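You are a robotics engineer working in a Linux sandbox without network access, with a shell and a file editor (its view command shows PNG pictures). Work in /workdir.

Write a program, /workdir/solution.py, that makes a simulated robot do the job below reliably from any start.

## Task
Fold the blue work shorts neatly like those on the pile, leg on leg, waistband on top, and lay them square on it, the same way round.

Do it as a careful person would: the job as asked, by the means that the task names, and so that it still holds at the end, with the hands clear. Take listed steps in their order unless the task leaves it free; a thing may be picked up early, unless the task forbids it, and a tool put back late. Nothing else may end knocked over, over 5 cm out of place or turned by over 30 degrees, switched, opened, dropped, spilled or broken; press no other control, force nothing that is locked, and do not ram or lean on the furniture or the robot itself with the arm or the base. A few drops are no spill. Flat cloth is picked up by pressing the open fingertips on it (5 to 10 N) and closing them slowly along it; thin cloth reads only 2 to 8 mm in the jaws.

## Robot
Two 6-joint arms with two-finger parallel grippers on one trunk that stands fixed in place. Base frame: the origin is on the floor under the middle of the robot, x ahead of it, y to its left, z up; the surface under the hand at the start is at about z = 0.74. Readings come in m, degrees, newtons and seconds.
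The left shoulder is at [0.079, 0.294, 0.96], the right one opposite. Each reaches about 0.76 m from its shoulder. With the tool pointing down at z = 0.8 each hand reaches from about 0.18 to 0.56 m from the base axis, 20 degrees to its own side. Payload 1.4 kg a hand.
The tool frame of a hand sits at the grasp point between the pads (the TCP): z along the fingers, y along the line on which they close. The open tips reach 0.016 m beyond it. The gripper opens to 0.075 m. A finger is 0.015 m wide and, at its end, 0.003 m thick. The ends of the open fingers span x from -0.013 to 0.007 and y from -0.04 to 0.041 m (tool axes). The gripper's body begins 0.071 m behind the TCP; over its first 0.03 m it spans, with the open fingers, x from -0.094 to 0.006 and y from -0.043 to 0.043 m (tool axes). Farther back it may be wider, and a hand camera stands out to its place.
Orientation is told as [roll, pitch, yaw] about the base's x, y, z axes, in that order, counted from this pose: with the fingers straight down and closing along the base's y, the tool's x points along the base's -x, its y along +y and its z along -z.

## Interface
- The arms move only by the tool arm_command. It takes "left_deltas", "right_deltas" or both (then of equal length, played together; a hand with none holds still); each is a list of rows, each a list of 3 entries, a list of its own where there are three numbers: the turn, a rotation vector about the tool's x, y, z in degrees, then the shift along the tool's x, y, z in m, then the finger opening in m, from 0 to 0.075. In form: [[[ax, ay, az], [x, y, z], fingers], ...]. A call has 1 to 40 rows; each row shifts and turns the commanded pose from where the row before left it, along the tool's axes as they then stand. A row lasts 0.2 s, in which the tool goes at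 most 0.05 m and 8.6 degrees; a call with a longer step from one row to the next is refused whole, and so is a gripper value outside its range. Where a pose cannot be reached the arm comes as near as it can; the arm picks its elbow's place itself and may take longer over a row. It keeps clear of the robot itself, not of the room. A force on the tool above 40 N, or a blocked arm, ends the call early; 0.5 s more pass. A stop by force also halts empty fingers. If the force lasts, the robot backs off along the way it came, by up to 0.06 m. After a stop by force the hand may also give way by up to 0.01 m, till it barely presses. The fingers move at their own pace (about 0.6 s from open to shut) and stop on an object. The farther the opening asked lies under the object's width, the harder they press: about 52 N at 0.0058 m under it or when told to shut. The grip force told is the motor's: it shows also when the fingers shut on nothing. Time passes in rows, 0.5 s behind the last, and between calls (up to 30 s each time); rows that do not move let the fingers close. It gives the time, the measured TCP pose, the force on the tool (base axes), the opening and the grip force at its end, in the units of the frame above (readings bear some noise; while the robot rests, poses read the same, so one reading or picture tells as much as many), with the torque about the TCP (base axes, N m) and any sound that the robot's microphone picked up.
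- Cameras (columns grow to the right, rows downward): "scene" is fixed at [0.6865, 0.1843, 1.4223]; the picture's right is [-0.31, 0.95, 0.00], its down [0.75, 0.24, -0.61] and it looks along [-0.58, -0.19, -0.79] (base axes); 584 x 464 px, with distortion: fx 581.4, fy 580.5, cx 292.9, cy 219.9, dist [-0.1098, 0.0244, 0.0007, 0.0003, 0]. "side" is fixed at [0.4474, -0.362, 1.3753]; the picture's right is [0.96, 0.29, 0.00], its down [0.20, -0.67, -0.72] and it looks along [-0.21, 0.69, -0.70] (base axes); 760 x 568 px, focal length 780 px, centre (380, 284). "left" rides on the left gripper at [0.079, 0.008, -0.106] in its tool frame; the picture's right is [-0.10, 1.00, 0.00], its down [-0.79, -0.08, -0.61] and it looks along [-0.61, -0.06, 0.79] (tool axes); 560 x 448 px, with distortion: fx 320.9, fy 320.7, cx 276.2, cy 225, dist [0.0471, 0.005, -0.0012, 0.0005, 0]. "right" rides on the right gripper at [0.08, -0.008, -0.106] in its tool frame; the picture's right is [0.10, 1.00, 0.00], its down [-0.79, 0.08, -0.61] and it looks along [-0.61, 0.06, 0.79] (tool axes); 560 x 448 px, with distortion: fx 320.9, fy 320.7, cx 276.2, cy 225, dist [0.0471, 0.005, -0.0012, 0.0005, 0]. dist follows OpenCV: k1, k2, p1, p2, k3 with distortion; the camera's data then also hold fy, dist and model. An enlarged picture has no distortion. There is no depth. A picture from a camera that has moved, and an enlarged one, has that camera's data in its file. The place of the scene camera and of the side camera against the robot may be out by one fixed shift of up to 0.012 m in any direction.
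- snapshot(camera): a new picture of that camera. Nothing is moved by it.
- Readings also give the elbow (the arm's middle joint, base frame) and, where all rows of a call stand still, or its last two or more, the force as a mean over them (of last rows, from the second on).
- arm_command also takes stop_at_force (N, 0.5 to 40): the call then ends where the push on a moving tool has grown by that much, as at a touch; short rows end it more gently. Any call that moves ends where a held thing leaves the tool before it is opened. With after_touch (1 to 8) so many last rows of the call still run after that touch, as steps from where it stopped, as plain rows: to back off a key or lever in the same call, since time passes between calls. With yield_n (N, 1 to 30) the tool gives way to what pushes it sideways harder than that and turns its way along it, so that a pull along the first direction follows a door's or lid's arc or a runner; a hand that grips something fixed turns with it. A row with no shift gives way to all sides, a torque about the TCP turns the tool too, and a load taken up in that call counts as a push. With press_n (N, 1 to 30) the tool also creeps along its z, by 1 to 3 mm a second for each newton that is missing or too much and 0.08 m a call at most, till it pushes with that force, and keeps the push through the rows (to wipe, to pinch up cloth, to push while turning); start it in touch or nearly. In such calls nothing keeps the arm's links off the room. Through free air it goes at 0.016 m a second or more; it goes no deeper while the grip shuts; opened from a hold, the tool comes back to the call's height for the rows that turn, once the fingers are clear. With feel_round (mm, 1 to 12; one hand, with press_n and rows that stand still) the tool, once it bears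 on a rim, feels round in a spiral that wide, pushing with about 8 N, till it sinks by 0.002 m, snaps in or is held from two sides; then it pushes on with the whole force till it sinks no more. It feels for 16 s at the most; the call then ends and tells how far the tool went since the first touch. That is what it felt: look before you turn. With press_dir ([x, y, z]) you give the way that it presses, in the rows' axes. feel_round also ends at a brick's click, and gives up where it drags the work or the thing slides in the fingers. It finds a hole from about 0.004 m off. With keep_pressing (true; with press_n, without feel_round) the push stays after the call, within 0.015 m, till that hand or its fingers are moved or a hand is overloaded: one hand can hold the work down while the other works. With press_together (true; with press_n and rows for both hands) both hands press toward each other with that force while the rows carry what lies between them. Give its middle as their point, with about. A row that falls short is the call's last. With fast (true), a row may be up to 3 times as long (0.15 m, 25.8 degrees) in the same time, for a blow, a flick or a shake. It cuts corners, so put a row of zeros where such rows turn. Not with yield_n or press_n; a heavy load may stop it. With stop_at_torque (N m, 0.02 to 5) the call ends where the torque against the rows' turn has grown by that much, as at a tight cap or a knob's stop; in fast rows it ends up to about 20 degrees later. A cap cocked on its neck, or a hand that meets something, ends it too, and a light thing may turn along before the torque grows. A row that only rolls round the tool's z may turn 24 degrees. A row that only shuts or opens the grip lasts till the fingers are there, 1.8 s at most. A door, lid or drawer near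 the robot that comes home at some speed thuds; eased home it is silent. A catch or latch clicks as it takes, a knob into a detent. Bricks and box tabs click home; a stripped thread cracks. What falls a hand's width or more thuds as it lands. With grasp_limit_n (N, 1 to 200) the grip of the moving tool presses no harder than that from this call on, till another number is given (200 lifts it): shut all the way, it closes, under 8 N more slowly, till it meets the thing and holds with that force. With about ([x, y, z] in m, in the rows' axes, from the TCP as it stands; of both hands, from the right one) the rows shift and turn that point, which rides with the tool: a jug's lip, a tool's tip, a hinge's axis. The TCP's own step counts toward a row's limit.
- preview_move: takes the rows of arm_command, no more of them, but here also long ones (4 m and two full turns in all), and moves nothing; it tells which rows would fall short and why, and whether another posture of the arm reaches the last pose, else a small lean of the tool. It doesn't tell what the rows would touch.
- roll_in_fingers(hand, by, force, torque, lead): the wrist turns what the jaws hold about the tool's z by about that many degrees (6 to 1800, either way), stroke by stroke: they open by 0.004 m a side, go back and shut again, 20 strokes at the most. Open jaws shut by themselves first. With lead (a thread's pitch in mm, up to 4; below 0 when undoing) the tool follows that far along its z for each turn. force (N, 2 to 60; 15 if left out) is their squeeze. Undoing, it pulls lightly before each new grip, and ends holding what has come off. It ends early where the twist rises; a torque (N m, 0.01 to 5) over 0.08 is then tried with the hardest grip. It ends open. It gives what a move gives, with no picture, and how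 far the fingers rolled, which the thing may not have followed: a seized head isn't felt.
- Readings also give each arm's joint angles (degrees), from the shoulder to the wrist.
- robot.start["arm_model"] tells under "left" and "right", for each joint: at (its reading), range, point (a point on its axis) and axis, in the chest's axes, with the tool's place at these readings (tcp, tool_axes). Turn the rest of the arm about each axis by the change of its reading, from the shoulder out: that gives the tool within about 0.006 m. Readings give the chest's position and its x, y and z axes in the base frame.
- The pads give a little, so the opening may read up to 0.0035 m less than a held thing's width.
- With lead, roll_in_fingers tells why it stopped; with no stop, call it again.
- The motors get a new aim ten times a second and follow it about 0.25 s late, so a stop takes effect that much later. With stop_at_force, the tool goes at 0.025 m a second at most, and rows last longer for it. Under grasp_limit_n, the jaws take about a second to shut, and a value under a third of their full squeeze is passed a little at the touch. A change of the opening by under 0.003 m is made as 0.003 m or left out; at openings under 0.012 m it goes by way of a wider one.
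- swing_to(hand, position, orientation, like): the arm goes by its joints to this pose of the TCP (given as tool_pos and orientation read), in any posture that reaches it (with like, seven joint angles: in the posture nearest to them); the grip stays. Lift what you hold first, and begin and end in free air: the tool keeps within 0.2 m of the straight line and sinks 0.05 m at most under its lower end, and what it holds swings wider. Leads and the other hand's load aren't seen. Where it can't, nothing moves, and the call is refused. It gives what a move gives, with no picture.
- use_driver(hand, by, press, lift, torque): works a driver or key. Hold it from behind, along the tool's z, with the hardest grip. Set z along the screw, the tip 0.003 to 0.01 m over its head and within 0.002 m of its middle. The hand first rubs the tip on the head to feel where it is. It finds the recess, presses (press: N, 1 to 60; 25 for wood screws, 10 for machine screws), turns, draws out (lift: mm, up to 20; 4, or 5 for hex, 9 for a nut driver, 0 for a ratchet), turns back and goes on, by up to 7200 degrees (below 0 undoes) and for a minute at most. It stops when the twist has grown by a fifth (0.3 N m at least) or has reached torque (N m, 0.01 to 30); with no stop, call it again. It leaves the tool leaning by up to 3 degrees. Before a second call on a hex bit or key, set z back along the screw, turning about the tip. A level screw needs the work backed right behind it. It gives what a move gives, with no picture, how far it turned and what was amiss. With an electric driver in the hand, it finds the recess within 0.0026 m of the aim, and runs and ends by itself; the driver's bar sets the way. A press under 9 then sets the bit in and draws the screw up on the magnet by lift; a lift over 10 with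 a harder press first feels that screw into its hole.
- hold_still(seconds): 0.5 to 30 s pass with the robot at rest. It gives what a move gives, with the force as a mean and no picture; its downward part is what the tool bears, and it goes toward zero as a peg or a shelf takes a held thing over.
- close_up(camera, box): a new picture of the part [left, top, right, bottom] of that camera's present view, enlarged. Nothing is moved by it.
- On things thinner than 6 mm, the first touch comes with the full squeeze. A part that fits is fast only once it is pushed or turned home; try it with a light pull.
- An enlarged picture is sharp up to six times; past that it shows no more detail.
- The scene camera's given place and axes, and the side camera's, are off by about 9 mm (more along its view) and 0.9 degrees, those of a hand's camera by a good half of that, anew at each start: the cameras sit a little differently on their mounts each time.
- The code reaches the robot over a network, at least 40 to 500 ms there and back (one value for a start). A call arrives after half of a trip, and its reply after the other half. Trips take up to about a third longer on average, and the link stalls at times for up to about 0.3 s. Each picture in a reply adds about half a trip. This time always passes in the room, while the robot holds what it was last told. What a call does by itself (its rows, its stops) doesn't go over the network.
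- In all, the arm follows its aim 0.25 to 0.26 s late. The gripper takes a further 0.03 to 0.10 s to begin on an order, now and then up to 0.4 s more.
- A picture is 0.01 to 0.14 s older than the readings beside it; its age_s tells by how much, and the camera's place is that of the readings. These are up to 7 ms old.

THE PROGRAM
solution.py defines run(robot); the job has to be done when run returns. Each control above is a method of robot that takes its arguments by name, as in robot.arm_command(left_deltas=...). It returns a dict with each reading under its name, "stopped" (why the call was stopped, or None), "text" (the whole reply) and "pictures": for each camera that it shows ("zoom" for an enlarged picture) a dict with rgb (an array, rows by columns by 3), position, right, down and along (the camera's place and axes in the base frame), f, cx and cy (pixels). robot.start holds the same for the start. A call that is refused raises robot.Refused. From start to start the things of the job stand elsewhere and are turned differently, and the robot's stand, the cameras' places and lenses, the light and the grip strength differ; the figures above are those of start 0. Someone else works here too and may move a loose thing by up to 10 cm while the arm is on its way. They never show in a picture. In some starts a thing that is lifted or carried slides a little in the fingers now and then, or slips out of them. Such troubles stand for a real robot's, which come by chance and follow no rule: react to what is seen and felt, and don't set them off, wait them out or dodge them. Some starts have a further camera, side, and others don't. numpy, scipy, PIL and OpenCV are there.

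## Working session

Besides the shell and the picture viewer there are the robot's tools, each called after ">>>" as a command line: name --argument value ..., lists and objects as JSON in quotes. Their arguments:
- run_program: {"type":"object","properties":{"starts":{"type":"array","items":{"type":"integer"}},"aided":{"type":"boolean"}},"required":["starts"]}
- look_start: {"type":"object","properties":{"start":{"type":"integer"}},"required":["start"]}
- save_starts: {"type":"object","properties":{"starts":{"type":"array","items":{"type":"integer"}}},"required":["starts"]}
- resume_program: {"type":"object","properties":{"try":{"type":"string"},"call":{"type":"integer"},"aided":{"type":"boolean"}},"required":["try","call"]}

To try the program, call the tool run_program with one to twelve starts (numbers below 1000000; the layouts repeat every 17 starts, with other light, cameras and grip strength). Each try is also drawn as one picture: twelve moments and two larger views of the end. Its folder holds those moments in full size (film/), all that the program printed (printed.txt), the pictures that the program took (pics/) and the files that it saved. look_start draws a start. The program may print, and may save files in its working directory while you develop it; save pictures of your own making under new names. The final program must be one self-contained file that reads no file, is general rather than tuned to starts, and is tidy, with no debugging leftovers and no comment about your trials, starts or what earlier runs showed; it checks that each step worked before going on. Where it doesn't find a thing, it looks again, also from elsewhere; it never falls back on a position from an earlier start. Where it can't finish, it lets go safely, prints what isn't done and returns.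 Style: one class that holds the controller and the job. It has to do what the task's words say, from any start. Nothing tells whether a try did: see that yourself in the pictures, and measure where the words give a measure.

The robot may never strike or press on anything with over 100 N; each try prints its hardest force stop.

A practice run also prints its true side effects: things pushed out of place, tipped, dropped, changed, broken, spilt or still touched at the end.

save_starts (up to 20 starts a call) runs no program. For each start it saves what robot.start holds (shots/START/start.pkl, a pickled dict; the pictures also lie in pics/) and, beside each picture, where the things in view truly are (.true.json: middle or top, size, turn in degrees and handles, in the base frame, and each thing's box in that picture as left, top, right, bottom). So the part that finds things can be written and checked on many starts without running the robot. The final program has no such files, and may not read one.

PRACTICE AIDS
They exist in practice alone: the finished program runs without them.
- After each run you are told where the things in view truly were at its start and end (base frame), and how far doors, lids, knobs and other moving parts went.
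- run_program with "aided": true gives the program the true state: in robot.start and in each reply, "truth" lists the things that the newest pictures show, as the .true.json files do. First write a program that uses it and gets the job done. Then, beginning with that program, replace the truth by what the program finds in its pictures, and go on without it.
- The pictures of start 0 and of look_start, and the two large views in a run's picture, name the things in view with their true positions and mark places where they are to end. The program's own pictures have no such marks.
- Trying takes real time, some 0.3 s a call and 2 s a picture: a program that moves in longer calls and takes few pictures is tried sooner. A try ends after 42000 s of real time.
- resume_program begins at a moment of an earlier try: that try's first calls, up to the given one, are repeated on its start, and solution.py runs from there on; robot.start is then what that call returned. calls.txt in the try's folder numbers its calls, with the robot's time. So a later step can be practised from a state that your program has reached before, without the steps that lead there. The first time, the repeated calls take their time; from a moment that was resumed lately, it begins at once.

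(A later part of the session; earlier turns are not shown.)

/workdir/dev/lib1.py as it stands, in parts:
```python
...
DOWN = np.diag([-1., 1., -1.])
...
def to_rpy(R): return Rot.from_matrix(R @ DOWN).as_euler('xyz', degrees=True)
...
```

>>> run_program --starts '[0,5,7,17,22,24]'

```text
start 0: the program ran to its end; ended at 22 s after 330 calls; force stops 0; side effects: none; picture: runs/008_start0/film.png
truly, at the start (base frame, m): blue work shorts middle [0.433, 0.09, 0.743], its own corners (two of the hem, then the upper outer ends) [[0.195, 0.407, 0.746], [0.195, -0.227, 0.746], [0.675, -0.108, 0.747], [0.674, 0.285, 0.751]], the middle of its top edge [0.675, 0.09, 0.742], 100% lying open; yellow duster middle [0.342, 0.558, 0.756], its own corners [[0.371, 0.53, 0.743], [0.343, 0.424, 0.741], [0.267, 0.576, 0.766], [0.403, 0.657, 0.741]], 28% lying open; folded blue shorts middle [0.419, -0.413, 0.764], turned -84.0 degrees; folded blue shorts middle [0.424, -0.407, 0.748], turned -87.0 degrees
truly, at the end (base frame, m): blue work shorts middle [0.433, 0.09, 0.743], its own corners (two of the hem, then the upper outer ends) [[0.195, 0.407, 0.746], [0.195, -0.227, 0.746], [0.675, -0.108, 0.747], [0.674, 0.285, 0.751]], the middle of its top edge [0.675, 0.09, 0.742], 100% lying open; yellow duster middle [0.342, 0.558, 0.756], its own corners [[0.371, 0.53, 0.743], [0.343, 0.424, 0.741], [0.267, 0.576, 0.766], [0.403, 0.657, 0.741]], 28% lying open; folded blue shorts middle [0.419, -0.413, 0.764], turned -84.0 degrees; folded blue shorts middle [0.424, -0.407, 0.748], turned -87.0 degrees
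330 217.46938395500183

start 5: the program ran to its end; ended at 45 s after 330 calls; force stops 0; side effects: none; picture: runs/008_start5/film.png
truly, at the start (base frame, m): blue work shorts middle [0.433, 0.09, 0.743], its own corners (two of the hem, then the upper outer ends) [[0.195, 0.407, 0.746], [0.195, -0.227, 0.746], [0.675, -0.108, 0.747], [0.674, 0.285, 0.751]], the middle of its top edge [0.675, 0.09, 0.742], 100% lying open; folded blue shorts middle [0.342, -0.403, 0.764], turned -84.0 degrees; folded blue shorts middle [0.347, -0.396, 0.748], turned -87.0 degrees; yellow duster middle [0.342, 0.558, 0.756], its own corners [[0.371, 0.53, 0.743], [0.343, 0.424, 0.741], [0.267, 0.576, 0.766], [0.403, 0.657, 0.741]], 28% lying open
truly, at the end (base frame, m): blue work shorts middle [0.433, 0.09, 0.743], its own corners (two of the hem, then the upper outer ends) [[0.195, 0.407, 0.746], [0.195, -0.227, 0.746], [0.675, -0.108, 0.747], [0.674, 0.285, 0.751]], the middle of its top edge [0.675, 0.09, 0.742], 100% lying open; folded blue shorts middle [0.342, -0.403, 0.764], turned -84.0 degrees; folded blue shorts middle [0.347, -0.396, 0.748], turned -87.0 degrees; yellow duster middle [0.342, 0.558, 0.756], its own corners [[0.371, 0.53, 0.743], [0.343, 0.424, 0.741], [0.267, 0.576, 0.766], [0.403, 0.657, 0.741]], 28% lying open
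330 269.6422553062439

start 7: the program ran to its end; ended at 38 s after 330 calls; force stops 0; side effects: none; picture: runs/008_start7/film.png
truly, at the start (base frame, m): blue work shorts middle [0.433, 0.09, 0.743], its own corners (two of the hem, then the upper outer ends) [[0.195, 0.407, 0.746], [0.195, -0.227, 0.746], [0.675, -0.108, 0.747], [0.674, 0.285, 0.751]], the middle of its top edge [0.675, 0.09, 0.742], 100% lying open; folded blue shorts middle [0.407, -0.406, 0.764], turned -89.0 degrees; folded blue shorts middle [0.412, -0.4, 0.748], turned -91.0 degrees; yellow duster middle [0.342, 0.558, 0.756], its own corners [[0.371, 0.53, 0.743], [0.343, 0.424, 0.741], [0.268, 0.576, 0.766], [0.403, 0.657, 0.741]], 28% lying open
truly, at the end (base frame, m): blue work shorts middle [0.433, 0.09, 0.743], its own corners (two of the hem, then the upper outer ends) [[0.195, 0.407, 0.746], [0.195, -0.227, 0.746], [0.675, -0.108, 0.747], [0.674, 0.285, 0.751]], the middle of its top edge [0.675, 0.09, 0.742], 100% lying open; folded blue shorts middle [0.407, -0.406, 0.764], turned -89.0 degrees; folded blue shorts middle [0.412, -0.4, 0.748], turned -91.0 degrees; yellow duster middle [0.342, 0.558, 0.756], its own corners [[0.371, 0.53, 0.743], [0.343, 0.424, 0.741], [0.268, 0.576, 0.766], [0.403, 0.657, 0.741]], 28% lying open
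330 245.89072918891907

start 17: the program ran to its end; ended at 20 s after 330 calls; force stops 0; side effects: none; picture: runs/008_start17/film.png
truly, at the start (base frame, m): blue work shorts middle [0.433, 0.09, 0.743], its own corners (two of the hem, then the upper outer ends) [[0.195, 0.407, 0.746], [0.195, -0.227, 0.746], [0.675, -0.108, 0.747], [0.674, 0.285, 0.751]], the middle of its top edge [0.675, 0.09, 0.742], 100% lying open; yellow duster middle [0.342, 0.558, 0.756], its own corners [[0.371, 0.53, 0.743], [0.343, 0.424, 0.741], [0.267, 0.576, 0.766], [0.403, 0.657, 0.741]], 28% lying open; folded blue shorts middle [0.419, -0.413, 0.764], turned -84.0 degrees; folded blue shorts middle [0.424, -0.407, 0.748], turned -87.0 degrees
truly, at the end (base frame, m): blue work shorts middle [0.433, 0.09, 0.743], its own corners (two of the hem, then the upper outer ends) [[0.195, 0.407, 0.746], [0.195, -0.227, 0.746], [0.675, -0.108, 0.747], [0.674, 0.285, 0.751]], the middle of its top edge [0.675, 0.09, 0.742], 100% lying open; yellow duster middle [0.342, 0.558, 0.756], its own corners [[0.371, 0.53, 0.743], [0.343, 0.424, 0.741], [0.267, 0.576, 0.766], [0.403, 0.657, 0.741]], 28% lying open; folded blue shorts middle [0.419, -0.413, 0.764], turned -84.0 degrees; folded blue shorts middle [0.424, -0.407, 0.748], turned -87.0 degrees
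330 210.55867457389832

start 22: the program ran to its end; ended at 33 s after 330 calls; force stops 0; side effects: none; picture: runs/008_start22/film.png
truly, at the start (base frame, m): blue work shorts middle [0.433, 0.09, 0.743], its own corners (two of the hem, then the upper outer ends) [[0.195, 0.407, 0.746], [0.195, -0.227, 0.746], [0.675, -0.108, 0.747], [0.674, 0.285, 0.751]], the middle of its top edge [0.675, 0.09, 0.742], 100% lying open; yellow duster middle [0.342, 0.558, 0.756], its own corners [[0.371, 0.53, 0.743], [0.343, 0.424, 0.741], [0.267, 0.576, 0.766], [0.403, 0.657, 0.741]], 28% lying open; folded blue shorts middle [0.342, -0.403, 0.764], turned -84.0 degrees; folded blue shorts middle [0.347, -0.396, 0.748], turned -87.0 degrees
truly, at the end (base frame, m): blue work shorts middle [0.433, 0.09, 0.743], its own corners (two of the hem, then the upper outer ends) [[0.195, 0.407, 0.746], [0.195, -0.227, 0.746], [0.675, -0.108, 0.747], [0.674, 0.285, 0.751]], the middle of its top edge [0.675, 0.09, 0.742], 100% lying open; yellow duster middle [0.342, 0.558, 0.756], its own corners [[0.371, 0.53, 0.743], [0.343, 0.424, 0.741], [0.267, 0.576, 0.766], [0.403, 0.657, 0.741]], 28% lying open; folded blue shorts middle [0.342, -0.403, 0.764], turned -84.0 degrees; folded blue shorts middle [0.347, -0.396, 0.748], turned -87.0 degrees
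330 232.94519591331482

start 24: the program ran to its end; ended at 43 s after 330 calls; force stops 0; side effects: none; picture: runs/008_start24/film.png
truly, at the start (base frame, m): blue work shorts middle [0.433, 0.09, 0.743], its own corners (two of the hem, then the upper outer ends) [[0.195, 0.407, 0.746], [0.195, -0.227, 0.746], [0.675, -0.108, 0.747], [0.674, 0.285, 0.751]], the middle of its top edge [0.675, 0.09, 0.742], 100% lying open; yellow duster middle [0.342, 0.558, 0.756], its own corners [[0.371, 0.53, 0.743], [0.343, 0.424, 0.741], [0.268, 0.576, 0.766], [0.403, 0.657, 0.741]], 28% lying open; folded blue shorts middle [0.407, -0.406, 0.764], turned -89.0 degrees; folded blue shorts middle [0.412, -0.4, 0.748], turned -91.0 degrees
truly, at the end (base frame, m): blue work shorts middle [0.433, 0.09, 0.743], its own corners (two of the hem, then the upper outer ends) [[0.195, 0.407, 0.746], [0.195, -0.227, 0.746], [0.675, -0.108, 0.747], [0.674, 0.285, 0.751]], the middle of its top edge [0.675, 0.09, 0.742], 100% lying open; yellow duster middle [0.342, 0.558, 0.756], its own corners [[0.371, 0.53, 0.743], [0.343, 0.424, 0.741], [0.268, 0.576, 0.766], [0.403, 0.657, 0.741]], 28% lying open; folded blue shorts middle [0.407, -0.406, 0.764], turned -89.0 degrees; folded blue shorts middle [0.412, -0.4, 0.748], turned -91.0 degrees
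330 259.89828276634216
```

```bash
cd /workdir; cat > dev/fitc.py <<'EOF'
import pickle,glob,re,collections
exec(open('dev/lib1.py').read());exec(open('dev/kin.py').read())
D=[d for f in glob.glob('runs/008_*/log.pkl') for d in pickle.load(open(f,'rb'))]
cnt=collections.Counter();S=[];FREE=[];BODY=[];BFREE=[]
for d in D:
    if 'ref' in d: cnt['ref']+=1;continue
    m=re.findall(r'(left|right) hand would fall short: row [\d, ]+\(row (\d+): ([^;]+); short by ([\d.]+) m',d['text'])
    if not m:
        cnt['free',d['body']]+=1
        for p in d['path'][::2]: (BFREE if d['body'] else FREE).append((d,p))
        continue
    m=sorted(m,key=lambda x:int(x[1]))[0];h,row,why,sh=m[0],int(m[1]),m[2],float(m[3])
    cnt[why,row>3,h==d['b'],d['body']]+=1
    if row>3 and h==d['b']:
        u=d['path'][1]-d['path'][0];u/=np.linalg.norm(u);p=d['path'][row-3]-u*sh
        if 'other arm' in why and not d['body']:
            S.append((d,p));FREE+=[(d,q) for q in d['path'][:row-3][::-1][:3]]
        if 'body' in why: BODY.append((d,p))
for k,v in cnt.most_common(): print(k,v)
pickle.dump((S,FREE,BODY,BFREE),open('tmp/coll.pkl','wb'));print(len(S),len(FREE),len(BODY),len(BFREE))
EOF
python3 dev/fitc.py
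```

```text
('the arm would meet the other arm', True, True, False) 919
('free', False) 602
("the arm would meet the robot's body", True, True, True) 248
('free', True) 61
("the arm would meet the robot's body", True, True, False) 41
('joint 4 at its end (1 is at the shoulder)', False, True, False) 33
("the arm would meet the robot's body", False, True, False) 25
("the arm would meet the robot's body", False, False, False) 20
('joint 6 at its end (1 is at the shoulder)', True, True, True) 14
('joint 4 at its end (1 is at the shoulder)', False, False, False) 8
('joint 4 at its end (1 is at the shoulder)', False, True, True) 3
('the arm would meet the other arm', True, True, True) 2
('the arm would meet the other arm', False, False, False) 2
('joint 4 at its end (1 is at the shoulder)', True, True, True) 2
919 6134 289 427
```

```bash
cd /workdir; cat > dev/fitc2.py <<'EOF'
import pickle
exec(open('dev/lib1.py').read());exec(open('dev/kin.py').read())
from scipy.optimize import minimize
S,FREE,BODY,BFREE=pickle.load(open('tmp/coll.pkl','rb'))
def frames(sg,p,R):
    """origins (N,4,3) and axes (N,4,3,3) of upper arm, forearm, wrist link, tool"""
    base=np.stack([0.06+0*sg,0.3*sg,0.96+0*sg],-1)
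    W=p-R@np.array([0.0434,0,0.1665])-base
    az=np.arctan2(W[...,1],W[...,0]);r=np.stack([np.cos(az),np.sin(az),0*az],-1);t=np.stack([-np.sin(az),np.cos(az),0*az],-1);up=np.array([0,0,1.])
    z=R[...,2];a4=np.arctan2((z*r).sum(-1),z[...,2])%(2*np.pi)
    u=np.hypot(W[...,0],W[...,1])-0.02-0.074*np.sin(a4);v=W[...,2]-0.074*np.cos(a4);d=np.hypot(u,v)
    L1,L2=0.264,0.2522
    bend=np.arccos(np.clip((d*d-L1*L1-L2*L2)/(2*L1*L2),-1,1))
    q2=np.arctan2(u,v)-np.arctan2(L2*np.sin(bend),L1+L2*np.cos(bend))
    O=[];A=[];o=base+0.02*r
    for a,L in((q2,L1),(q2+bend,L2),(a4,0.074)):
        e=np.sin(a)[...,None]*r+np.cos(a)[...,None]*up
        O.append(o);A.append(np.stack([np.cross(t,e),t,e],-1));o=o+L*e
    return np.stack(O+[p],-2),np.stack(A+[R],-3)
def pack(L):
    sa=np.array([1. if d['a']=='left' else -1. for d,p in L])
    return frames(sa,np.array([d['pa'] for d,p in L]),np.array([d['Ra'] for d,p in L])),frames(-sa,np.array([p for d,p in L]),np.array([d['Rb'] for d,p in L]))
FREE=FREE[::3]
(Oa,Aa),(Ob,Ab)=pack(S+FREE);nb=len(S)
B0=[(0,0,0,0.264,0.05),(0,0,0,0.18,0.04),(1,-0.04,0,0.05,0.05),(1,-0.03,0,0.12,0.04),(1,-0.015,0,0.19,0.04),(1,0,0,0.25,0.045),(2,0,0,0.04,0.045),(2,0.04,0,0.074,0.045),
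(3,-0.043,0,-0.167,0.05),(3,-0.043,0,-0.21,0.04),(3,-0.043,0,-0.125,0.045),(3,-0.07,0.02,-0.088,0.035),(3,-0.07,-0.02,-0.088,0.035),(3,-0.01,0.025,-0.085,0.035),(3,-0.01,-0.025,-0.085,0.035),(3,0.08,0,-0.108,0.03),(3,0.03,0,-0.12,0.02),(3,-0.003,0.04,-0.01,0.02),(3,-0.003,-0.04,-0.01,0.02)]
B0=np.array(B0);link=B0[:,0].astype(int);X0=B0[:,1:]
def dist(X):
    Ca=Oa[:,link]+np.einsum('nkij,kj->nki',Aa[:,link],X[:,:3]);Cb=Ob[:,link]+np.einsum('nkij,kj->nki',Ab[:,link],X[:,:3])
    V=Ca[:,:,None]-Cb[:,None];N=np.linalg.norm(V,axis=-1);return V,N,N-X[:,3][:,None]-X[:,3]
def loss(x,T):
    X=x.reshape(-1,4)/100;V,N,Dm=dist(X);m=Dm.min((1,2));Wt=np.exp(-(Dm-m[:,None,None])/T);Wt/=Wt.sum((1,2),keepdims=True)
    e=m.copy();e[nb:]=np.minimum(e[nb:],0)
    k=0.006;L=(np.sqrt(e*e+k*k)).sum();g=e/np.sqrt(e*e+k*k)
    G=Wt*g[:,None,None];U=V/N[...,None]*G[...,None]
    gp=np.einsum('nkij,nki->kj',Aa[:,link],U.sum(2))-np.einsum('nkij,nki->kj',Ab[:,link],U.sum(1))
    gr=-G.sum((0,2))-G.sum((0,1))
    return L+20*((X-X0)**2).sum(),(np.c_[gp,gr]+40*(X-X0)).ravel()/100
x=X0.ravel()*100;mom=0*x;vv=0*x
for it in range(500):
    L,g=loss(x,0.003 if it<300 else 0.001);mom=0.9*mom+0.1*g;vv=0.99*vv+0.01*g*g
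    x-=(0.08 if it<350 else 0.02)*mom/(np.sqrt(vv/(1-0.99**(it+1)))+1e-9)
    x.reshape(-1,4)[link<3,1]=0
X=x.reshape(-1,4)/100;Dm=dist(X)[2];m=Dm.min((1,2))
print(np.round(np.c_[link,X],3).tolist());print('boundary',np.percentile(m[:nb],[0,1,5,25,50,75,95,99,100]).round(3),'free<0',(m[nb:]<-0.005).mean())
k=Dm[:nb].reshape(nb,-1).argmin(1);print(np.bincount(np.r_[k//len(X),k%len(X)],minlength=len(X)))
pickle.dump((link,X),open('tmp/balls.pkl','wb'))
EOF
time python3 dev/fitc2.py
```

```text
[[0.0, 0.004, 0.0, 0.255, 0.055], [0.0, -0.007, 0.0, 0.157, 0.052], [1.0, -0.049, 0.0, 0.03, 0.081], [1.0, -0.034, 0.0, 0.125, 0.036], [1.0, -0.014, 0.0, 0.192, 0.037], [1.0, -0.001, 0.0, 0.253, 0.052], [2.0, -0.066, 0.0, 0.074, 0.037], [2.0, 0.025, 0.0, 0.076, 0.025], [3.0, -0.048, 0.001, -0.155, 0.033], [3.0, -0.043, 0.0, -0.198, 0.031], [3.0, -0.042, -0.0, -0.155, 0.033], [3.0, -0.084, 0.052, -0.063, 0.013], [3.0, -0.085, -0.05, -0.059, 0.014], [3.0, -0.022, 0.035, -0.093, 0.007], [3.0, -0.013, -0.034, -0.096, 0.005], [3.0, 0.097, -0.001, -0.12, 0.005], [3.0, 0.048, -0.005, -0.125, 0.006], [3.0, 0.013, 0.046, -0.018, 0.011], [3.0, 0.012, -0.05, -0.011, 0.009]]
boundary [-0.017 -0.013 -0.008 -0.003  0.     0.003  0.01   0.017  0.029] free<0 0.007823960880195598
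[ 16  19  69  13  23 192 691  16  83  44  77 161 148  24  25  93  30  72
  42]
real	0m44.131s
user	0m33.978s
sys	0m10.311s
```

```bash
cd /workdir; cat > dev/fitc3.py <<'EOF'
src=open('dev/fitc2.py').read();exec(src[:src.index('FREE=FREE[::3]')])
from scipy.optimize import least_squares
link,X=pickle.load(open('tmp/balls.pkl','rb'))
(_,_),(O,A)=pack(BODY+BFREE);nb=len(BODY)
def dd(v,X):
    C=O[:,link]+np.einsum('nkij,kj->nki',A[:,link],X[:,:3])
    e=np.stack([C[...,0]-v[0],np.abs(C[...,1])-v[1],np.maximum(C[...,2]-v[2],v[3]-C[...,2])],-1)
    return np.linalg.norm(np.maximum(e,0),axis=-1)+np.minimum(e.max(-1),0)-X[:,3],C
def res(v):
    m=dd(v,X)[0].min(1);m[nb:]=np.minimum(m[nb:],0);return m
r=least_squares(res,[0.17,0.42,0.86,0.8],loss='soft_l1',f_scale=0.004);print(r.x)
Dm,C=dd(r.x,X);m=Dm.min(1);print(np.percentile(m[:nb],[0,1,5,25,50,75,95,99,100]).round(3),(m[nb:]<-0.004).mean())
k=Dm[:nb].argmin(1);print(np.bincount(k,minlength=len(X)))
for i in np.argsort(-m[:nb])[:25]: print(round(m[i],3),k[i],BODY[i][0]['b'],BODY[i][1].round(3),to_rpy(BODY[i][0]['Rb']).round(0),C[i,k[i]].round(3))
EOF
python3 dev/fitc3.py
```

```text
[0.16175798 0.42709719 0.89142627 0.79733297]
[-0.034 -0.026 -0.017 -0.009  0.001  0.009  0.04   0.063  0.082] 0.02810304449648712
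[  0   0   0   0   0   1   0   4   0   0   2  14  20   1   5  38   6 105
  93]
0.082 18 right [ 0.248 -0.366  0.965] [  7. -39. -17.] [ 0.22  -0.411  0.961]
0.076 18 right [ 0.269 -0.372  0.952] [ 32. -36. -41.] [ 0.237 -0.408  0.931]
0.07 17 left [0.27  0.367 0.922] [-13. -33.  23.] [0.237 0.407 0.921]
0.062 15 right [ 0.275 -0.308  0.925] [-21. -36.  22.] [ 0.125 -0.323  0.958]
0.056 17 right [ 0.227 -0.301  0.93 ] [  4. -20.   8.] [ 0.201 -0.259  0.946]
0.054 18 left [0.246 0.211 0.948] [ 13. -42. -47.] [0.203 0.183 0.939]
0.053 18 right [ 0.256 -0.373  0.9  ] [ -8. -26. -22.] [ 0.22  -0.41   0.911]
0.052 18 left [0.201 0.27  0.947] [  1. -20. -27.] [0.165 0.232 0.953]
0.05 17 right [ 0.245 -0.324  0.901] [  5. -31.   5.] [ 0.219 -0.281  0.914]
0.049 18 right [ 0.2   -0.367  0.968] [ 31. -19. -42.] [ 0.162 -0.398  0.949]
0.048 18 right [ 0.261 -0.301  0.882] [ 42.  -1. -50.] [ 0.219 -0.321  0.856]
0.046 18 right [ 0.254 -0.347  0.863] [ 20. -12. -33.] [ 0.217 -0.384  0.853]
0.043 15 left [0.221 0.442 0.895] [ 44. -21.   3.] [0.103 0.353 0.94 ]
0.042 15 left [0.246 0.34  0.877] [ -2. -28.  -2.] [0.105 0.347 0.939]
0.041 17 left [0.229 0.351 0.837] [14. -2.  1.] [0.214 0.391 0.865]
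0.038 17 right [ 0.225 -0.352  0.852] [-20.   2.   1.] [ 0.211 -0.302  0.853]
0.037 15 left [0.274 0.272 0.889] [-31. -28.  12.] [0.13  0.303 0.934]
0.036 18 left [0.221 0.23  0.87 ] [-31.   0.  -6.] [0.205 0.194 0.905]
0.036 18 left [0.205 0.259 0.91 ] [-14.  -2. -13.] [0.182 0.217 0.932]
0.033 15 left [0.225 0.313 0.812] [ 5. -2. -6.] [0.124 0.313 0.929]
0.031 18 right [ 0.236 -0.349  0.848] [ 27.  -6. -29.] [ 0.203 -0.387  0.834]
0.031 17 left [0.171 0.351 0.915] [-1.  7. 25.] [0.141 0.389 0.934]
0.031 15 right [ 0.236 -0.427  0.899] [ -1. -41. -26.] [ 0.1   -0.359  0.927]
0.031 17 right [ 0.218 -0.183  0.872] [32. -4.  8.] [ 0.199 -0.156  0.911]
0.03 17 right [ 0.231 -0.239  0.873] [-5. -8. 16.] [ 0.203 -0.197  0.885]
```

```bash
cd /workdir; cat > dev/fitc3.py <<'EOF'
src=open('dev/fitc2.py').read();exec(src[:src.index('FREE=FREE[::3]')])
from scipy.optimize import least_squares
link,X=pickle.load(open('tmp/balls.pkl','rb'))
(_,_),(O,A)=pack(BODY+BFREE);nb=len(BODY)
own=link==3
def dd(v,X):
    C=O[:,link]+np.einsum('nkij,kj->nki',A[:,link],X[:,:3])
    e=np.stack([C[...,0]-v[0],np.abs(C[...,1])-v[1],np.maximum(C[...,2]-v[2],v[3]-C[...,2])],-1)
    a=np.linalg.norm(np.maximum(e,0),axis=-1)+np.minimum(e.max(-1),0)-X[:,3]
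    b=np.linalg.norm(np.stack([C[...,0]-0.06,np.abs(C[...,1])-0.3,np.maximum(np.maximum(C[...,2]-v[5],0.86-C[...,2]),0)],-1),axis=-1)-v[4]-X[:,3]
    b[:,~own]=1
    return np.minimum(a,b),C,a.min(1)<b.min(1)
def res(v):
    m=dd(v,X)[0].min(1);m[nb:]=np.minimum(m[nb:],0);return m
r=least_squares(res,[0.16,0.42,0.87,0.8,0.06,0.98],loss='soft_l1',f_scale=0.004);print(r.x)
Dm,C,pl=dd(r.x,X);m=Dm.min(1);print(np.percentile(m[:nb],[0,1,5,25,50,75,95,99,100]).round(3),(m[nb:]<-0.004).mean(),pl[:nb].mean())
k=Dm[:nb].argmin(1);print(np.bincount(k,minlength=len(X)))
for kk in np.unique(k): print(kk,np.percentile(m[:nb][k==kk],[5,50,95]).round(3))
for i in np.argsort(-m[:nb])[:14]: print(round(m[i],3),k[i],pl[i],BODY[i][0]['b'],BODY[i][1].round(3),to_rpy(BODY[i][0]['Rb']).round(0),C[i,k[i]].round(3))
EOF
python3 dev/fitc3.py; python3 - <<'EOF'
import json,glob
for n in range(17):
    T={}
    for f in glob.glob(f'/workdir/shots/{n}/pics/*.true.json'):
        j=json.load(open(f)); j=j if isinstance(j,list) else j.get('things',j)
        for t in j:
            if 'shorts' in t['name']: T[(t['name'],round(t['centre'][2],3) if 'folded' in t['name'] else 0)]=t
    print(n,[(k[1],v['centre'][:2],v.get('yaw')) for k,v in sorted(T.items()) if k[1]!=0.748])
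EOF
```

```text
[0.16157875 0.42716233 0.87399941 0.79342085 0.06251355 0.97802618]
[-0.024 -0.017 -0.014 -0.007  0.001  0.006  0.017  0.021  0.031] 0.00468384074941452 0.7301038062283737
[ 0  0  0  0  0  0  0  3  0  0  2 14 22  3  4 78  2 90 71]
7 [-0.003  0.005  0.009]
10 [-0.005 -0.003 -0.001]
11 [-0.003  0.001  0.008]
12 [-0.003  0.004  0.021]
13 [0.011 0.017 0.03 ]
14 [0.007 0.012 0.018]
15 [-0.011  0.001  0.013]
16 [-0.004  0.003  0.009]
17 [-0.015 -0.002  0.016]
18 [-0.015 -0.004  0.017]
0.031 13 True left [0.257 0.429 0.786] [-33.  24.  97.] [0.173 0.464 0.83 ]
0.026 18 True left [ 0.099 -0.06   0.903] [  2. -15. -29.] [ 0.062 -0.097  0.909]
0.023 12 True right [ 0.247 -0.325  0.838] [ 32.   6. -75.] [ 0.198 -0.429  0.851]
0.021 18 True right [0.229 0.002 0.839] [ 34. -14. -40.] [ 0.192 -0.029  0.817]
0.021 12 False right [ 0.194 -0.272  0.904] [ -1.  16. -97.] [ 0.134 -0.364  0.939]
0.021 12 True left [ 0.25  -0.117  0.832] [ 29. -11. -77.] [ 0.196 -0.209  0.875]
0.02 17 False left [0.198 0.344 0.905] [-11.  -7.  94.] [0.151 0.326 0.913]
0.02 17 False left [0.154 0.191 0.903] [-15. -10.  15.] [0.128 0.235 0.906]
0.02 15 False right [ 0.192 -0.337  0.937] [ 49.  14. -38.] [ 0.076 -0.363  1.036]
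0.019 14 True left [0.244 0.146 0.797] [ 20.  -0. -72.] [0.186 0.113 0.876]
0.018 15 False left [0.154 0.357 0.902] [13. 19. 15.] [0.11  0.317 1.045]
0.017 18 True left [ 0.239 -0.039  0.829] [  5. -70. -83.] [ 0.188 -0.035  0.819]
0.017 18 True left [0.205 0.308 0.9  ] [ 10.  -8. -94.] [0.155 0.324 0.9  ]
0.017 13 True right [ 0.236 -0.474  0.773] [-20.   8.  72.] [ 0.185 -0.423  0.845]
0 [(0, [0.433, 0.09], None), (0.764, [0.419, -0.413], -84.0)]
1 [(0, [0.433, -0.11], None), (0.764, [0.328, -0.615], -89.0)]
2 [(0, [0.433, -0.01], None), (0.764, [0.365, -0.507], -89.0)]
3 [(0, [0.433, -0.01], None)]
4 [(0, [0.433, -0.11], None), (0.764, [0.406, -0.617], -92.0)]
5 [(0, [0.433, 0.09], None), (0.764, [0.342, -0.403], -84.0)]
6 [(0, [0.533, 0.09], None), (0.764, [0.426, -0.422], -90.0)]
7 [(0, [0.433, 0.09], None), (0.764, [0.407, -0.406], -89.0)]
8 [(0, [0.433, 0.04], None), (0.764, [0.416, -0.457], -93.0)]
9 [(0, [0.483, 0.09], None), (0.764, [0.404, -0.414], -85.0)]
10 [(0, [0.483, 0.09], None), (0.764, [0.413, -0.411], -90.0)]
11 [(0, [0.433, -0.01], None), (0.764, [0.394, -0.508], -94.0)]
12 [(0, [0.433, -0.06], None)]
13 [(0, [0.483, -0.11], None)]
14 [(0, [0.433, -0.06], None), (0.764, [0.383, -0.551], -85.0)]
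15 [(0, [0.433, -0.01], None), (0.764, [0.33, -0.514], -93.0)]
16 [(0, [0.433, -0.01], None), (0.764, [0.345, -0.505], -88.0)]
```

```bash
cd /workdir; cat > dev/kin2.py <<'EOF'
# ---- reach and clearance model
SIDE={'left':1.,'right':-1.}
TIP=np.array([-0.003,0,0.016])
LINK=np.array([0,0,1,1,1,1,2,2,3,3,3,3,3,3,3,3,3,3,3,3])
BALLS=np.array([[0,0,.255,.055],[-.007,0,.157,.052],[-.049,0,.03,.081],[-.034,0,.125,.036],[-.014,0,.192,.037],[0,0,.253,.052],[-.066,0,.074,.037],[.025,0,.076,.025],
 [-.045,0,-.155,.034],[-.043,0,-.198,.031],[-.084,.051,-.062,.014],[-.084,-.051,-.062,.014],[-.015,.035,-.09,.016],[-.015,-.035,-.09,.016],[.097,0,-.12,.008],[.048,0,-.125,.01],
 [.08,0,-.108,.02],[-.05,0,-.06,.015],[0,.04,-.012,.01],[0,-.04,-.012,.01]])
def lean_R(yaw,along,across):
    yaw,along,across=np.broadcast_arrays(np.radians(yaw),np.radians(along),np.radians(across))
    sh=yaw.shape;z=np.zeros(sh)
    r=Rot.from_rotvec(np.stack([z,z,yaw],-1).reshape(-1,3))*Rot.from_rotvec(np.stack([across,-along,z],-1).reshape(-1,3))
    return r.as_matrix().reshape(sh+(3,3))@DOWN
def body(h,p,R,floor=0.742):
    """margins (...,m) in m, and ball centres"""
    base=np.array([0.06,0.3*SIDE[h],0.96]);up=np.array([0,0,1.])
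    W=p-R@np.array([0.0434,0,0.1665])-base
    az=np.arctan2(W[...,1],W[...,0]);r=np.stack([np.cos(az),np.sin(az),0*az],-1);t=np.cross(up,r)
    z=R[...,2];a4=np.arctan2((z*r).sum(-1),z[...,2])%(2*np.pi)
    u=np.hypot(W[...,0],W[...,1])-0.02-0.074*np.sin(a4);v=W[...,2]-0.074*np.cos(a4);d=np.hypot(u,v)
    L1,L2=0.264,0.2522
    bend=np.arccos(np.clip((d*d-L1*L1-L2*L2)/(2*L1*L2),-1,1))
    q2=np.arctan2(u,v)-np.arctan2(L2*np.sin(bend),L1+L2*np.cos(bend))
    O=[];A=[];o=base+0.02*r
    for a,L in((q2,L1),(q2+bend,L2),(a4,0.074)):
        e=np.sin(a)[...,None]*r+np.cos(a)[...,None]*up
        O.append(o);A.append(np.stack([np.cross(t,e),t,e],-1));o=o+L*e
    ax5=A[2][...,0]
    q3=np.degrees(bend)+13.77;q4=np.degrees(a4-q2)-q3;q5=np.degrees(np.arcsin(np.clip((z*t).sum(-1),-1,1)))
    q6=np.degrees(np.arctan2(-(ax5*R[...,1]).sum(-1),(ax5*R[...,0]).sum(-1)))
    C=np.stack(O+[p],-2)[...,LINK,:]+np.einsum('...kij,kj->...ki',np.stack(A+[R],-3)[...,LINK,:,:],BALLS[:,:3])
    H,rad=C[...,6:,:],BALLS[6:,3]
    e=np.stack([H[...,0]-0.162,np.abs(H[...,1])-0.427,np.abs(H[...,2]-0.834)-0.04],-1)
    plat=np.linalg.norm(np.maximum(e,0),axis=-1)+np.minimum(e.max(-1),0)-rad
    foot=np.linalg.norm(np.stack([H[...,0]-0.06,np.abs(H[...,1])-0.3,np.maximum(np.abs(H[...,2]-0.92)-0.06,0)],-1),axis=-1)-0.065-rad
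    k=0.003
    M=np.stack([0.515-d+0.004,(88-np.abs(q4))*k,(85-np.abs(q5))*k,(118-np.abs(q6))*k,(170-q3)*k,(np.degrees(q2)+70)*k,(125-np.abs(np.degrees(az)))*k,
                plat.min(-1),foot[...,2:].min(-1),(H[...,:-2,2]-rad[:-2]).min(-1)-floor+0.005],-1)
    return M,C
def apart(Ca,Cb):
    return (np.linalg.norm(Ca[...,:,None,:]-Cb[...,None,:,:],axis=-1)-BALLS[:,3,None]-BALLS[:,3]).min(-1)-0.003
NAMES='stretch q4 q5 q6 q3 q2 az plat foot floor'.split()
def margins(P):
    B={h:body(h,*P[h]) for h in P};M=[b[0] for b in B.values()]
    if len(B)==2: M.append(apart(B['left'][1],B['right'][1]))
    return np.concatenate(M,-1)
def optimise(poses,pref,weight,smooth,start=None,margin=0.012,iters=40):
    """poses(v (...,N,n)) -> {hand:(p,R)}; pref, weight (N,n); smooth (n)"""
    N,n=pref.shape;v=(pref if start is None else start).astype(float).copy();eps=0.05
    D=np.kron(np.diff(np.eye(N),axis=0),np.diag(smooth));Q=D.T@D+np.diag(weight.ravel()**2)
    def cost(v,gain):
        e=(v-pref).ravel();return e@Q@e+((gain*np.maximum(margin-margins(poses(v)),0))**2).sum()
    for gain in(1e3,1e4):
        damp=0.3;c=cost(v,gain)
        for _ in range(iters):
            r=gain*(margin-margins(poses(v+np.r_[np.zeros((1,n)),eps*np.eye(n)][:,None])))
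            J=((r[1:]-r[0])/eps*(r[0]>0)).transpose(1,2,0)
            H=Q+block_diag(*(J.transpose(0,2,1)@J));g=Q@(v-pref).ravel()+np.einsum('imk,im->ik',J,np.maximum(r[0],0)).ravel()
            for _ in range(8):
                w=v-np.linalg.solve(H+damp*np.eye(N*n),g).reshape(N,n);c2=cost(w,gain)
                if c2<c: break
                damp*=4
            if c2>=c: break
            v,done,c,damp=w,c-c2<1e-3*c,c2,damp/3
            if done: break
    return v,c,margins(poses(v))
from scipy.linalg import block_diag
def worst(M):
    k=M.argmin(-1);names=['L'+n for n in NAMES]+['R'+n for n in NAMES]+['arm']*30
    return [(names[i],round(float(m[i]),3)) for i,m in zip(k,M)]
EOF
cat > tmp/t1.py <<'EOF'
exec(open('dev/lib1.py').read());exec(open('dev/kin2.py').read())
np.set_printoptions(suppress=True,precision=3,linewidth=160)
a=np.arange(-40,60,2.5);AW,AH=np.meshgrid(a,a,indexing='ij')
for x0,c in[(.195,.09),(.195,.04),(.195,-.01),(.195,-.06),(.195,-.11),(.245,.09),(.245,-.11),(.295,.09)]:
  for sh,sw in[(0.08,0.42),(0.11,0.42)]:
    o=[]
    for W,H in(('left','right'),('right','left')):
        best=None
        for yw in(0,-12,12):
            RW=lean_R(yw,AW,0);RH=lean_R(0,AH,0)
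            P={W:(np.array([x0+sw,c,.742])-RW@TIP,RW),H:(np.array([x0+sh,c,.742])-RH@TIP,RH)};P={h:P[h] for h in('left','right')}
            M=margins(P);m=M.min(-1);sc=np.minimum(m,0.02)-1e-5*(abs(AW)+abs(AH)+abs(yw));k=np.unravel_index(sc.argmax(),m.shape)
            if best is None or sc[k]>best[0]: best=(sc[k],W,yw,AW[k],AH[k],worst(M[k][None]))
        o.append(best[1:])
    print(x0,c,sh,sw,*[' '.join(map(str,x)) for x in o],sep=' | ')
EOF
python3 tmp/t1.py
```

```text
0.195 | 0.09 | 0.08 | 0.42 | left -12 37.5 -5.0 [('Rplat', 0.02)] | right 12 47.5 -2.5 [('Rfloor', 0.008)]
0.195 | 0.09 | 0.11 | 0.42 | left -12 40.0 2.5 [('arm', 0.022)] | right 12 47.5 10.0 [('Rfloor', 0.008)]
0.195 | 0.04 | 0.08 | 0.42 | left -12 35.0 -7.5 [('arm', 0.02)] | right 12 42.5 -5.0 [('Lplat', 0.02)]
0.195 | 0.04 | 0.11 | 0.42 | left -12 35.0 -2.5 [('arm', 0.02)] | right 12 42.5 7.5 [('Lplat', 0.018)]
0.195 | -0.01 | 0.08 | 0.42 | left -12 37.5 -5.0 [('Rplat', 0.02)] | right 12 35.0 -5.0 [('Lplat', 0.02)]
0.195 | -0.01 | 0.11 | 0.42 | left -12 37.5 0.0 [('Lstretch', 0.022)] | right 12 35.0 0.0 [('arm', 0.022)]
0.195 | -0.06 | 0.08 | 0.42 | left -12 45.0 -2.5 [('Rplat', 0.013)] | right 12 37.5 -5.0 [('Lplat', 0.02)]
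0.195 | -0.06 | 0.11 | 0.42 | left -12 45.0 10.0 [('Rplat', 0.013)] | right 12 37.5 0.0 [('arm', 0.022)]
0.195 | -0.11 | 0.08 | 0.42 | left -12 50.0 0.0 [('Lfloor', 0.001)] | right 12 37.5 -5.0 [('arm', 0.02)]
0.195 | -0.11 | 0.11 | 0.42 | left -12 50.0 10.0 [('Lfloor', 0.001)] | right 12 42.5 5.0 [('Rfloor', 0.02)]
0.245 | 0.09 | 0.08 | 0.42 | left -12 42.5 17.5 [('arm', 0.015)] | right 12 55.0 2.5 [('Rfloor', -0.012)]
0.245 | 0.09 | 0.11 | 0.42 | left 0 42.5 30.0 [('arm', 0.02)] | right 12 55.0 12.5 [('Rfloor', -0.012)]
0.245 | -0.11 | 0.08 | 0.42 | left -12 57.5 2.5 [('Lfloor', -0.018)] | right 12 40.0 20.0 [('Lplat', 0.015)]
0.245 | -0.11 | 0.11 | 0.42 | left -12 57.5 10.0 [('Lfloor', -0.018)] | right 0 40.0 32.5 [('arm', 0.022)]
0.295 | 0.09 | 0.08 | 0.42 | left -12 47.5 47.5 [('Rfloor', 0.008)] | right 12 57.5 0.0 [('Rstretch', -0.04)]
0.295 | 0.09 | 0.11 | 0.42 | left -12 47.5 47.5 [('Rfloor', 0.008)] | right 12 57.5 0.0 [('Rstretch', -0.04)]
```

```bash
cd /workdir; cat > dev/core.py <<'EOF'
import numpy as np, cv2, pickle, time
from scipy.linalg import block_diag
from scipy.spatial.transform import Rotation as Rot
np.set_printoptions(suppress=True,precision=3,linewidth=170)
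HANDS=('left','right')
DOWN=np.diag([-1.,1.,-1.])
TIP=np.array([-0.003,0,0.016])
LINK=np.array([0,0,1,1,1,1,2,2,3,3,3,3,3,3,3,3,3,3,3,3])
BALLS=np.array([[0,0,.255,.055],[-.007,0,.157,.052],[-.049,0,.03,.081],[-.034,0,.125,.036],[-.014,0,.192,.037],[0,0,.253,.052],[-.066,0,.074,.037],[.025,0,.076,.025],
 [-.045,0,-.155,.034],[-.043,0,-.198,.031],[-.084,.051,-.062,.014],[-.084,-.051,-.062,.014],[-.015,.035,-.09,.016],[-.015,-.035,-.09,.016],[.097,0,-.12,.008],[.048,0,-.125,.01],
 [.08,0,-.108,.02],[-.05,0,-.06,.015],[0,.04,-.012,.01],[0,-.04,-.012,.01]])
UNIT=np.array([.01,.01,.01,1,1,1])
def rpy(o): return Rot.from_euler('xyz',o,degrees=True).as_matrix()@DOWN
def to_rpy(R): return Rot.from_matrix(R@DOWN).as_euler('xyz',degrees=True)
def tool(s):
    """state (...,6): fingertips x y z, yaw, lean across the jaws' plane, lean along it -> TCP, axes"""
    s=np.asarray(s,float)
    R=Rot.from_euler('ZXY',s[...,3:].reshape(-1,3)*[1,1,-1],degrees=True).as_matrix().reshape(s.shape[:-1]+(3,3))@DOWN
    return s[...,:3]-R@TIP,R
def state(p,R): return np.r_[p+R@TIP,Rot.from_matrix(R@DOWN).as_euler('ZXY',degrees=True)*[1,1,-1]]
def body(side,p,R,floor):
    base=np.array([0.06,0.3*side,0.96]);up=np.array([0,0,1.])
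    W=p-R@np.array([0.0434,0,0.1665])-base
    az=np.arctan2(W[...,1],W[...,0]);r=np.stack([np.cos(az),np.sin(az),0*az],-1);t=np.cross(up,r)
    z=R[...,2];a4=np.arctan2((z*r).sum(-1),z[...,2])%(2*np.pi)
    u=np.hypot(W[...,0],W[...,1])-0.02-0.074*np.sin(a4);v=W[...,2]-0.074*np.cos(a4);d=np.hypot(u,v)
    L1,L2=0.264,0.2522
    bend=np.arccos(np.clip((d*d-L1*L1-L2*L2)/(2*L1*L2),-1,1))
    q2=np.arctan2(u,v)-np.arctan2(L2*np.sin(bend),L1+L2*np.cos(bend))
    O=[];A=[];o=base+0.02*r
    for a,L in((q2,L1),(q2+bend,L2),(a4,0.074)):
        e=np.sin(a)[...,None]*r+np.cos(a)[...,None]*up
        O.append(o);A.append(np.stack([np.cross(t,e),t,e],-1));o=o+L*e
    ax5=A[2][...,0]
    q3=np.degrees(bend)+13.77;q4=np.degrees(a4-q2)-q3;q5=np.degrees(np.arcsin(np.clip((z*t).sum(-1),-1,1)))
    q6=np.degrees(np.arctan2(-(ax5*R[...,1]).sum(-1),(ax5*R[...,0]).sum(-1)))
    C=np.stack(O+[p],-2)[...,LINK,:]+np.einsum('...kij,kj->...ki',np.stack(A+[R],-3)[...,LINK,:,:],BALLS[:,:3])
    H,rad=C[...,6:,:],BALLS[6:,3]
    e=np.stack([H[...,0]-0.162,np.abs(H[...,1])-0.427,np.abs(H[...,2]-0.834)-0.04],-1)
    plat=np.linalg.norm(np.maximum(e,0),axis=-1)+np.minimum(e.max(-1),0)-rad
    foot=np.linalg.norm(np.stack([H[...,0]-0.06,np.abs(H[...,1])-0.3,np.maximum(np.abs(H[...,2]-0.92)-0.06,0)],-1),axis=-1)-0.065-rad
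    k=0.003
    M=np.stack([0.519-d,(88-np.abs(q4))*k,(85-np.abs(q5))*k,(118-np.abs(q6))*k,(170-q3)*k,(np.degrees(q2)+70)*k,(125-np.abs(np.degrees(az)))*k,
                plat.min(-1),foot[...,2:].min(-1),(H[...,:-2,2]-rad[:-2]).min(-1)-floor+0.005],-1)
    return M,C
def margins(S,floor=0.742):
    (Ml,Cl),(Mr,Cr)=(body(side,*tool(S[...,k,:]),floor) for k,side in enumerate((1,-1)))
    gap=np.sqrt(np.maximum((Cl**2).sum(-1)[...,None]+(Cr**2).sum(-1)[...,None,:]-2*Cl@Cr.swapaxes(-1,-2),0))
    return np.concatenate([Ml,Mr,(gap-BALLS[:,3,None]-BALLS[:,3]).min(-1)-0.003],-1)
NAMES='stretch q4 q5 q6 q3 q2 az plat foot floor'.split()
def worst(M):
    k=M.argmin(-1);names=['L'+n for n in NAMES]+['R'+n for n in NAMES]+['arm']*30
    return [(names[i],round(float(m[i]),3)) for i,m in zip(k,M)]
def optimise(nominal,weight,smooth,tie=None,floor=0.742,margin=0.014,start=None):
    """nominal (N,2,6); weight per cm or degree of deviation; smooth: per change of deviation"""
    N=len(nominal);shape=(N,2,6);eps=0.05
    D=np.kron(np.diff(np.eye(N),axis=0),np.eye(12))*np.broadcast_to(smooth,(N-1,2,6)).reshape(-1,1)
    Q=D.T@D+np.diag(np.broadcast_to(weight,shape).ravel()**2)
    v=np.zeros(N*12) if start is None else ((start-nominal)/UNIT).ravel()
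    def residual(v,gain):
        S=nominal+v.reshape(v.shape[:-1]+shape)*UNIT
        r=gain*np.maximum(margin-margins(S,floor),0)
        return r if tie is None else np.concatenate([r,tie(S)],-1)
    def cost(v,gain): return v@Q@v+(residual(v,gain)**2).sum()
    probe=eps*np.tile(np.eye(13,12,-1),N)
    for gain in(6e2,2e3,8e3):
        damp=0.3;c=cost(v,gain)
        for _ in range(30):
            r=residual(v+probe,gain);J=((r[1:]-r[0])/eps).transpose(1,2,0)
            H=Q+block_diag(*(J.transpose(0,2,1)@J));g=Q@v+np.einsum('imk,im->ik',J,r[0]).ravel()
            for _ in range(8):
                w=v-np.linalg.solve(H+damp*np.eye(N*12),g);c2=cost(w,gain)
                if c2<c: break
                damp*=4
            if c2>=c: break
            v,done,c,damp=w,c-c2<2e-3*c,c2,damp/3
            if done: break
    S=nominal+v.reshape(shape)*UNIT
    return S,margins(S,floor),c
def unit(a): return np.array([np.cos(np.radians(a)),np.sin(np.radians(a)),0.])
def heading(d): return np.degrees(np.arctan2(d[...,1],d[...,0]))
def taut(span,sign,w=1.0):
    """both hands hold one fold: they stay span apart, with their jaws across the line between them"""
    def tie(S):
        d=sign*(S[...,0,:3]-S[...,1,:3])
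        return np.concatenate([3000*(np.linalg.norm(d,axis=-1,keepdims=True)-span),w*(S[...,3]-heading(d)[...,None])],-1)
    return tie
EOF
cat > dev/plans.py <<'EOF'
ZT=0.742
def plan_pinch(tips,yaw,lean=(0,0),turn=(1.5,1.5),lw=(0.3,0.3),floor=ZT):
    nom=np.array([[[*tips[k],yaw,0,lean[k]] for k in range(2)]],float)
    w=np.array([[[300,300,300,turn[k],100,lw[k]] for k in range(2)]])
    return optimise(nom,w,0,floor=floor,margin=0.017)
def plan_halve(S0,end,psi,top=0.32):
    span=np.linalg.norm(S0[0,:3]-S0[1,:3])-0.003;f,l=unit(psi),unit(psi+90)
    H=np.array([*end,ZT]);rows=[]
    for h,uh,uw in[(top,.35,.25),(.27,.31,.235),(.22,.26,.22),(.17,.205,.195),(.12,.15,.15),(.07,.095,.095),(.03,.045,.045),(.012,0,0)]:
        a=H-uh*l+[0,0,h];d=l*(uh-uw)+f*np.sqrt(span**2-(uh-uw)**2);y=heading(d)
        k=-25*(1-h/top)
        rows.append([[*(a+d),y,k,S0[0,5]],[*a,y,k,S0[1,5]]])
    lay=np.array(rows);t=np.array([0,.12,.3,.5,.7,.87])[:,None,None]
    up=S0+(lay[0]-S0)*t**1.5;up[...,2]=(S0+(lay[0]-S0)*t)[...,2]
    nom=np.r_[up,lay];w=np.tile([1.,1.,10.,0.,0.25,0.5],(len(nom),2,1));w[0]=300;w[-2:,:,:2]=2;w[1:7,:,:2]=0.7
    sm=np.tile([3,3,3,.7,.7,.7],(len(nom)-1,2,1));sm[6:,:,:2]=8
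    return optimise(nom,w,sm,taut(span,1))
def plan_cross(S0,goal,psi,zp=0.772,top=0.27,stiff=8.):
    """goal: where the left tips should end"""
    span=np.linalg.norm(S0[0,:3]-S0[1,:3])-0.003;f,l=unit(psi),unit(psi+90)
    A=np.array([*goal,zp]);rows=[]
    for h,u in[(top,.30),(.22,.26),(.17,.21),(.12,.155),(.07,.1),(.035,.05),(.015,0)]:
        a=A+u*f+[0,0,h];k=30*(1-h/top)
        rows.append([[*a,psi-90,k,S0[0,5]],[*(a-span*l),psi-90,k,S0[1,5]]])
    lay=np.array(rows);t=np.array([0,.25,.5,.75,.95,1,1])[:,None,None];u=np.array([0,0,.03,.12,.3,.55,.8])[:,None,None]
    up=S0+(lay[0]-S0)*u;up[...,2]=(S0+(lay[0]-S0)*t)[...,2]
    nom=np.r_[up,lay];w=np.tile([.5,.5,10.,0.,0.2,0.4],(len(nom),2,1));w[0]=300;w[-1,:,:2]=2
    sm=np.tile([2,2,3,.7,.7,.7],(len(nom)-1,2,1));sm[7:,:,:2]=stiff
    fl=np.r_[np.full(5,ZT),np.full(9,zp)]
    return optimise(nom,w,sm,taut(span,-1,0.7),floor=fl)
EOF
cat > tmp/t2.py <<'EOF'
exec(open('dev/core.py').read());exec(open('dev/plans.py').read())
import sys
def show(S,M,c,t):
    print('cost %.0f time %.1f'%(c,time.time()-t))
    for s,w in zip(S,worst(M)): print('  ',s[0,:3],s[0,3:].round(0),s[1,:3],s[1,3:].round(0),'psi %.0f'%heading(s[0]-s[1]),w)
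for x0,c,sw in[(.195,.09,.42),(.195,-.11,.39)]:
    t=time.time();S,M,cc=plan_pinch([[x0+sw,c,ZT],[x0+.1,c,ZT]],0,(35,0),(1,10));show(S,M,cc,t)
    t=time.time();r=plan_halve(S[0],(0.29,min(.12,c+.2)),12);show(*r,t)
EOF
OMP_NUM_THREADS=1 python3 tmp/t2.py
```

```text
cost 21 time 0.1
   [0.615 0.09  0.742] [-4. -0. 43.] [0.295 0.09  0.742] [-0.  0.  2.] psi 0 ('arm', 0.017)
cost 1080 time 0.3
   [0.615 0.09  0.742] [-4. -0. 43.] [0.295 0.09  0.742] [-0.  0.  2.] psi 0 ('arm', 0.017)
   [0.613 0.085 0.78 ] [ 0. -4. 42.] [0.296 0.079 0.78 ] [ 1. -0.  2.] psi 1 ('arm', 0.015)
   [0.615 0.069 0.838] [ 5. -8. 42.] [0.299 0.04  0.838] [ 5. -1.  3.] psi 5 ('arm', 0.014)
   [0.619 0.044 0.902] [ 11. -14.  43.] [ 0.308 -0.018  0.902] [11. -2.  3.] psi 11 ('arm', 0.014)
   [0.621 0.012 0.966] [ 19. -21.  44.] [ 0.321 -0.091  0.966] [19. -3.  4.] psi 19 ('Lstretch', 0.024)
   [ 0.619 -0.019  1.02 ] [ 25. -31.  47.] [ 0.336 -0.16   1.02 ] [27. -4.  7.] psi 26 ('Lstretch', 0.014)
   [ 0.616 -0.045  1.06 ] [ 29. -41.  49.] [ 0.351 -0.219  1.06 ] [33. -6. 14.] psi 33 ('Lstretch', 0.014)
   [ 0.623 -0.031  1.012] [ 27. -34.  46.] [ 0.344 -0.18   1.012] [28. -7.  7.] psi 28 ('Lstretch', 0.014)
   [ 0.629 -0.016  0.962] [ 21. -29.  44.] [ 0.334 -0.133  0.962] [22. -8.  5.] psi 22 ('Lstretch', 0.025)
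   [0.629 0.007 0.912] [ 16. -27.  43.] [ 0.324 -0.08   0.912] [ 16. -10.   3.] psi 16 ('arm', 0.016)
   [0.621 0.05  0.862] [ 14. -26.  42.] [ 0.313 -0.027  0.862] [ 14. -12.   3.] psi 14 ('arm', 0.014)
   [0.611 0.103 0.812] [ 14. -27.  41.] [0.303 0.026 0.812] [ 14. -13.   3.] psi 14 ('arm', 0.014)
   [0.601 0.151 0.772] [ 14. -29.  40.] [0.294 0.073 0.772] [ 14. -12.   3.] psi 14 ('arm', 0.014)
   [0.593 0.194 0.754] [ 14. -29.  40.] [0.285 0.116 0.755] [14. -8.  2.] psi 14 ('arm', 0.014)
cost 1355 time 0.1
   [ 0.585 -0.11   0.742] [-36.  -0.  43.] [ 0.295 -0.11   0.742] [-0.  0.  4.] psi 0 ('Rplat', 0.017)
cost 2937 time 0.3
   [ 0.585 -0.11   0.742] [-36.  -0.  43.] [ 0.295 -0.11   0.742] [-0.  0.  4.] psi 0 ('arm', 0.017)
   [ 0.578 -0.116  0.781] [-13.  -8.  42.] [ 0.291 -0.098  0.78 ] [-2.  1.  8.] psi -4 ('Lstretch', 0.014)
   [ 0.581 -0.11   0.838] [ -3. -15.  41.] [ 0.294 -0.115  0.838] [1. 1. 8.] psi 1 ('arm', 0.014)
   [ 0.586 -0.102  0.902] [  7. -21.  43.] [ 0.302 -0.143  0.902] [ 9. -0.  7.] psi 8 ('Lstretch', 0.014)
   [ 0.589 -0.092  0.966] [ 17. -28.  45.] [ 0.316 -0.179  0.966] [18. -2.  7.] psi 18 ('Lstretch', 0.014)
   [ 0.589 -0.084  1.02 ] [ 26. -37.  46.] [ 0.333 -0.214  1.02 ] [27. -4.  9.] psi 27 ('Lstretch', 0.014)
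   [ 0.589 -0.08   1.06 ] [ 32. -44.  46.] [ 0.353 -0.244  1.06 ] [34. -6. 13.] psi 35 ('Lstretch', 0.014)
   [ 0.596 -0.066  1.012] [ 28. -35.  44.] [ 0.345 -0.206  1.012] [29. -8.  9.] psi 29 ('Lstretch', 0.014)
   [ 0.603 -0.052  0.962] [ 21. -29.  42.] [ 0.336 -0.158  0.962] [22. -9.  7.] psi 22 ('Lstretch', 0.022)
   [ 0.602 -0.028  0.912] [ 15. -25.  39.] [ 0.326 -0.106  0.912] [ 16. -11.   7.] psi 16 ('arm', 0.014)
   [0.595 0.014 0.862] [ 13. -23.  38.] [ 0.316 -0.053  0.862] [ 14. -14.   7.] psi 14 ('arm', 0.014)
   [0.585 0.067 0.812] [ 13. -23.  37.] [ 0.306 -0.001  0.812] [ 14. -17.   6.] psi 14 ('arm', 0.014)
   [0.576 0.115 0.772] [ 13. -23.  37.] [0.297 0.047 0.772] [ 14. -17.   4.] psi 14 ('arm', 0.014)
   [0.568 0.158 0.754] [ 13. -23.  35.] [0.289 0.09  0.755] [ 14. -14.   1.] psi 14 ('Rplat', 0.014)
```

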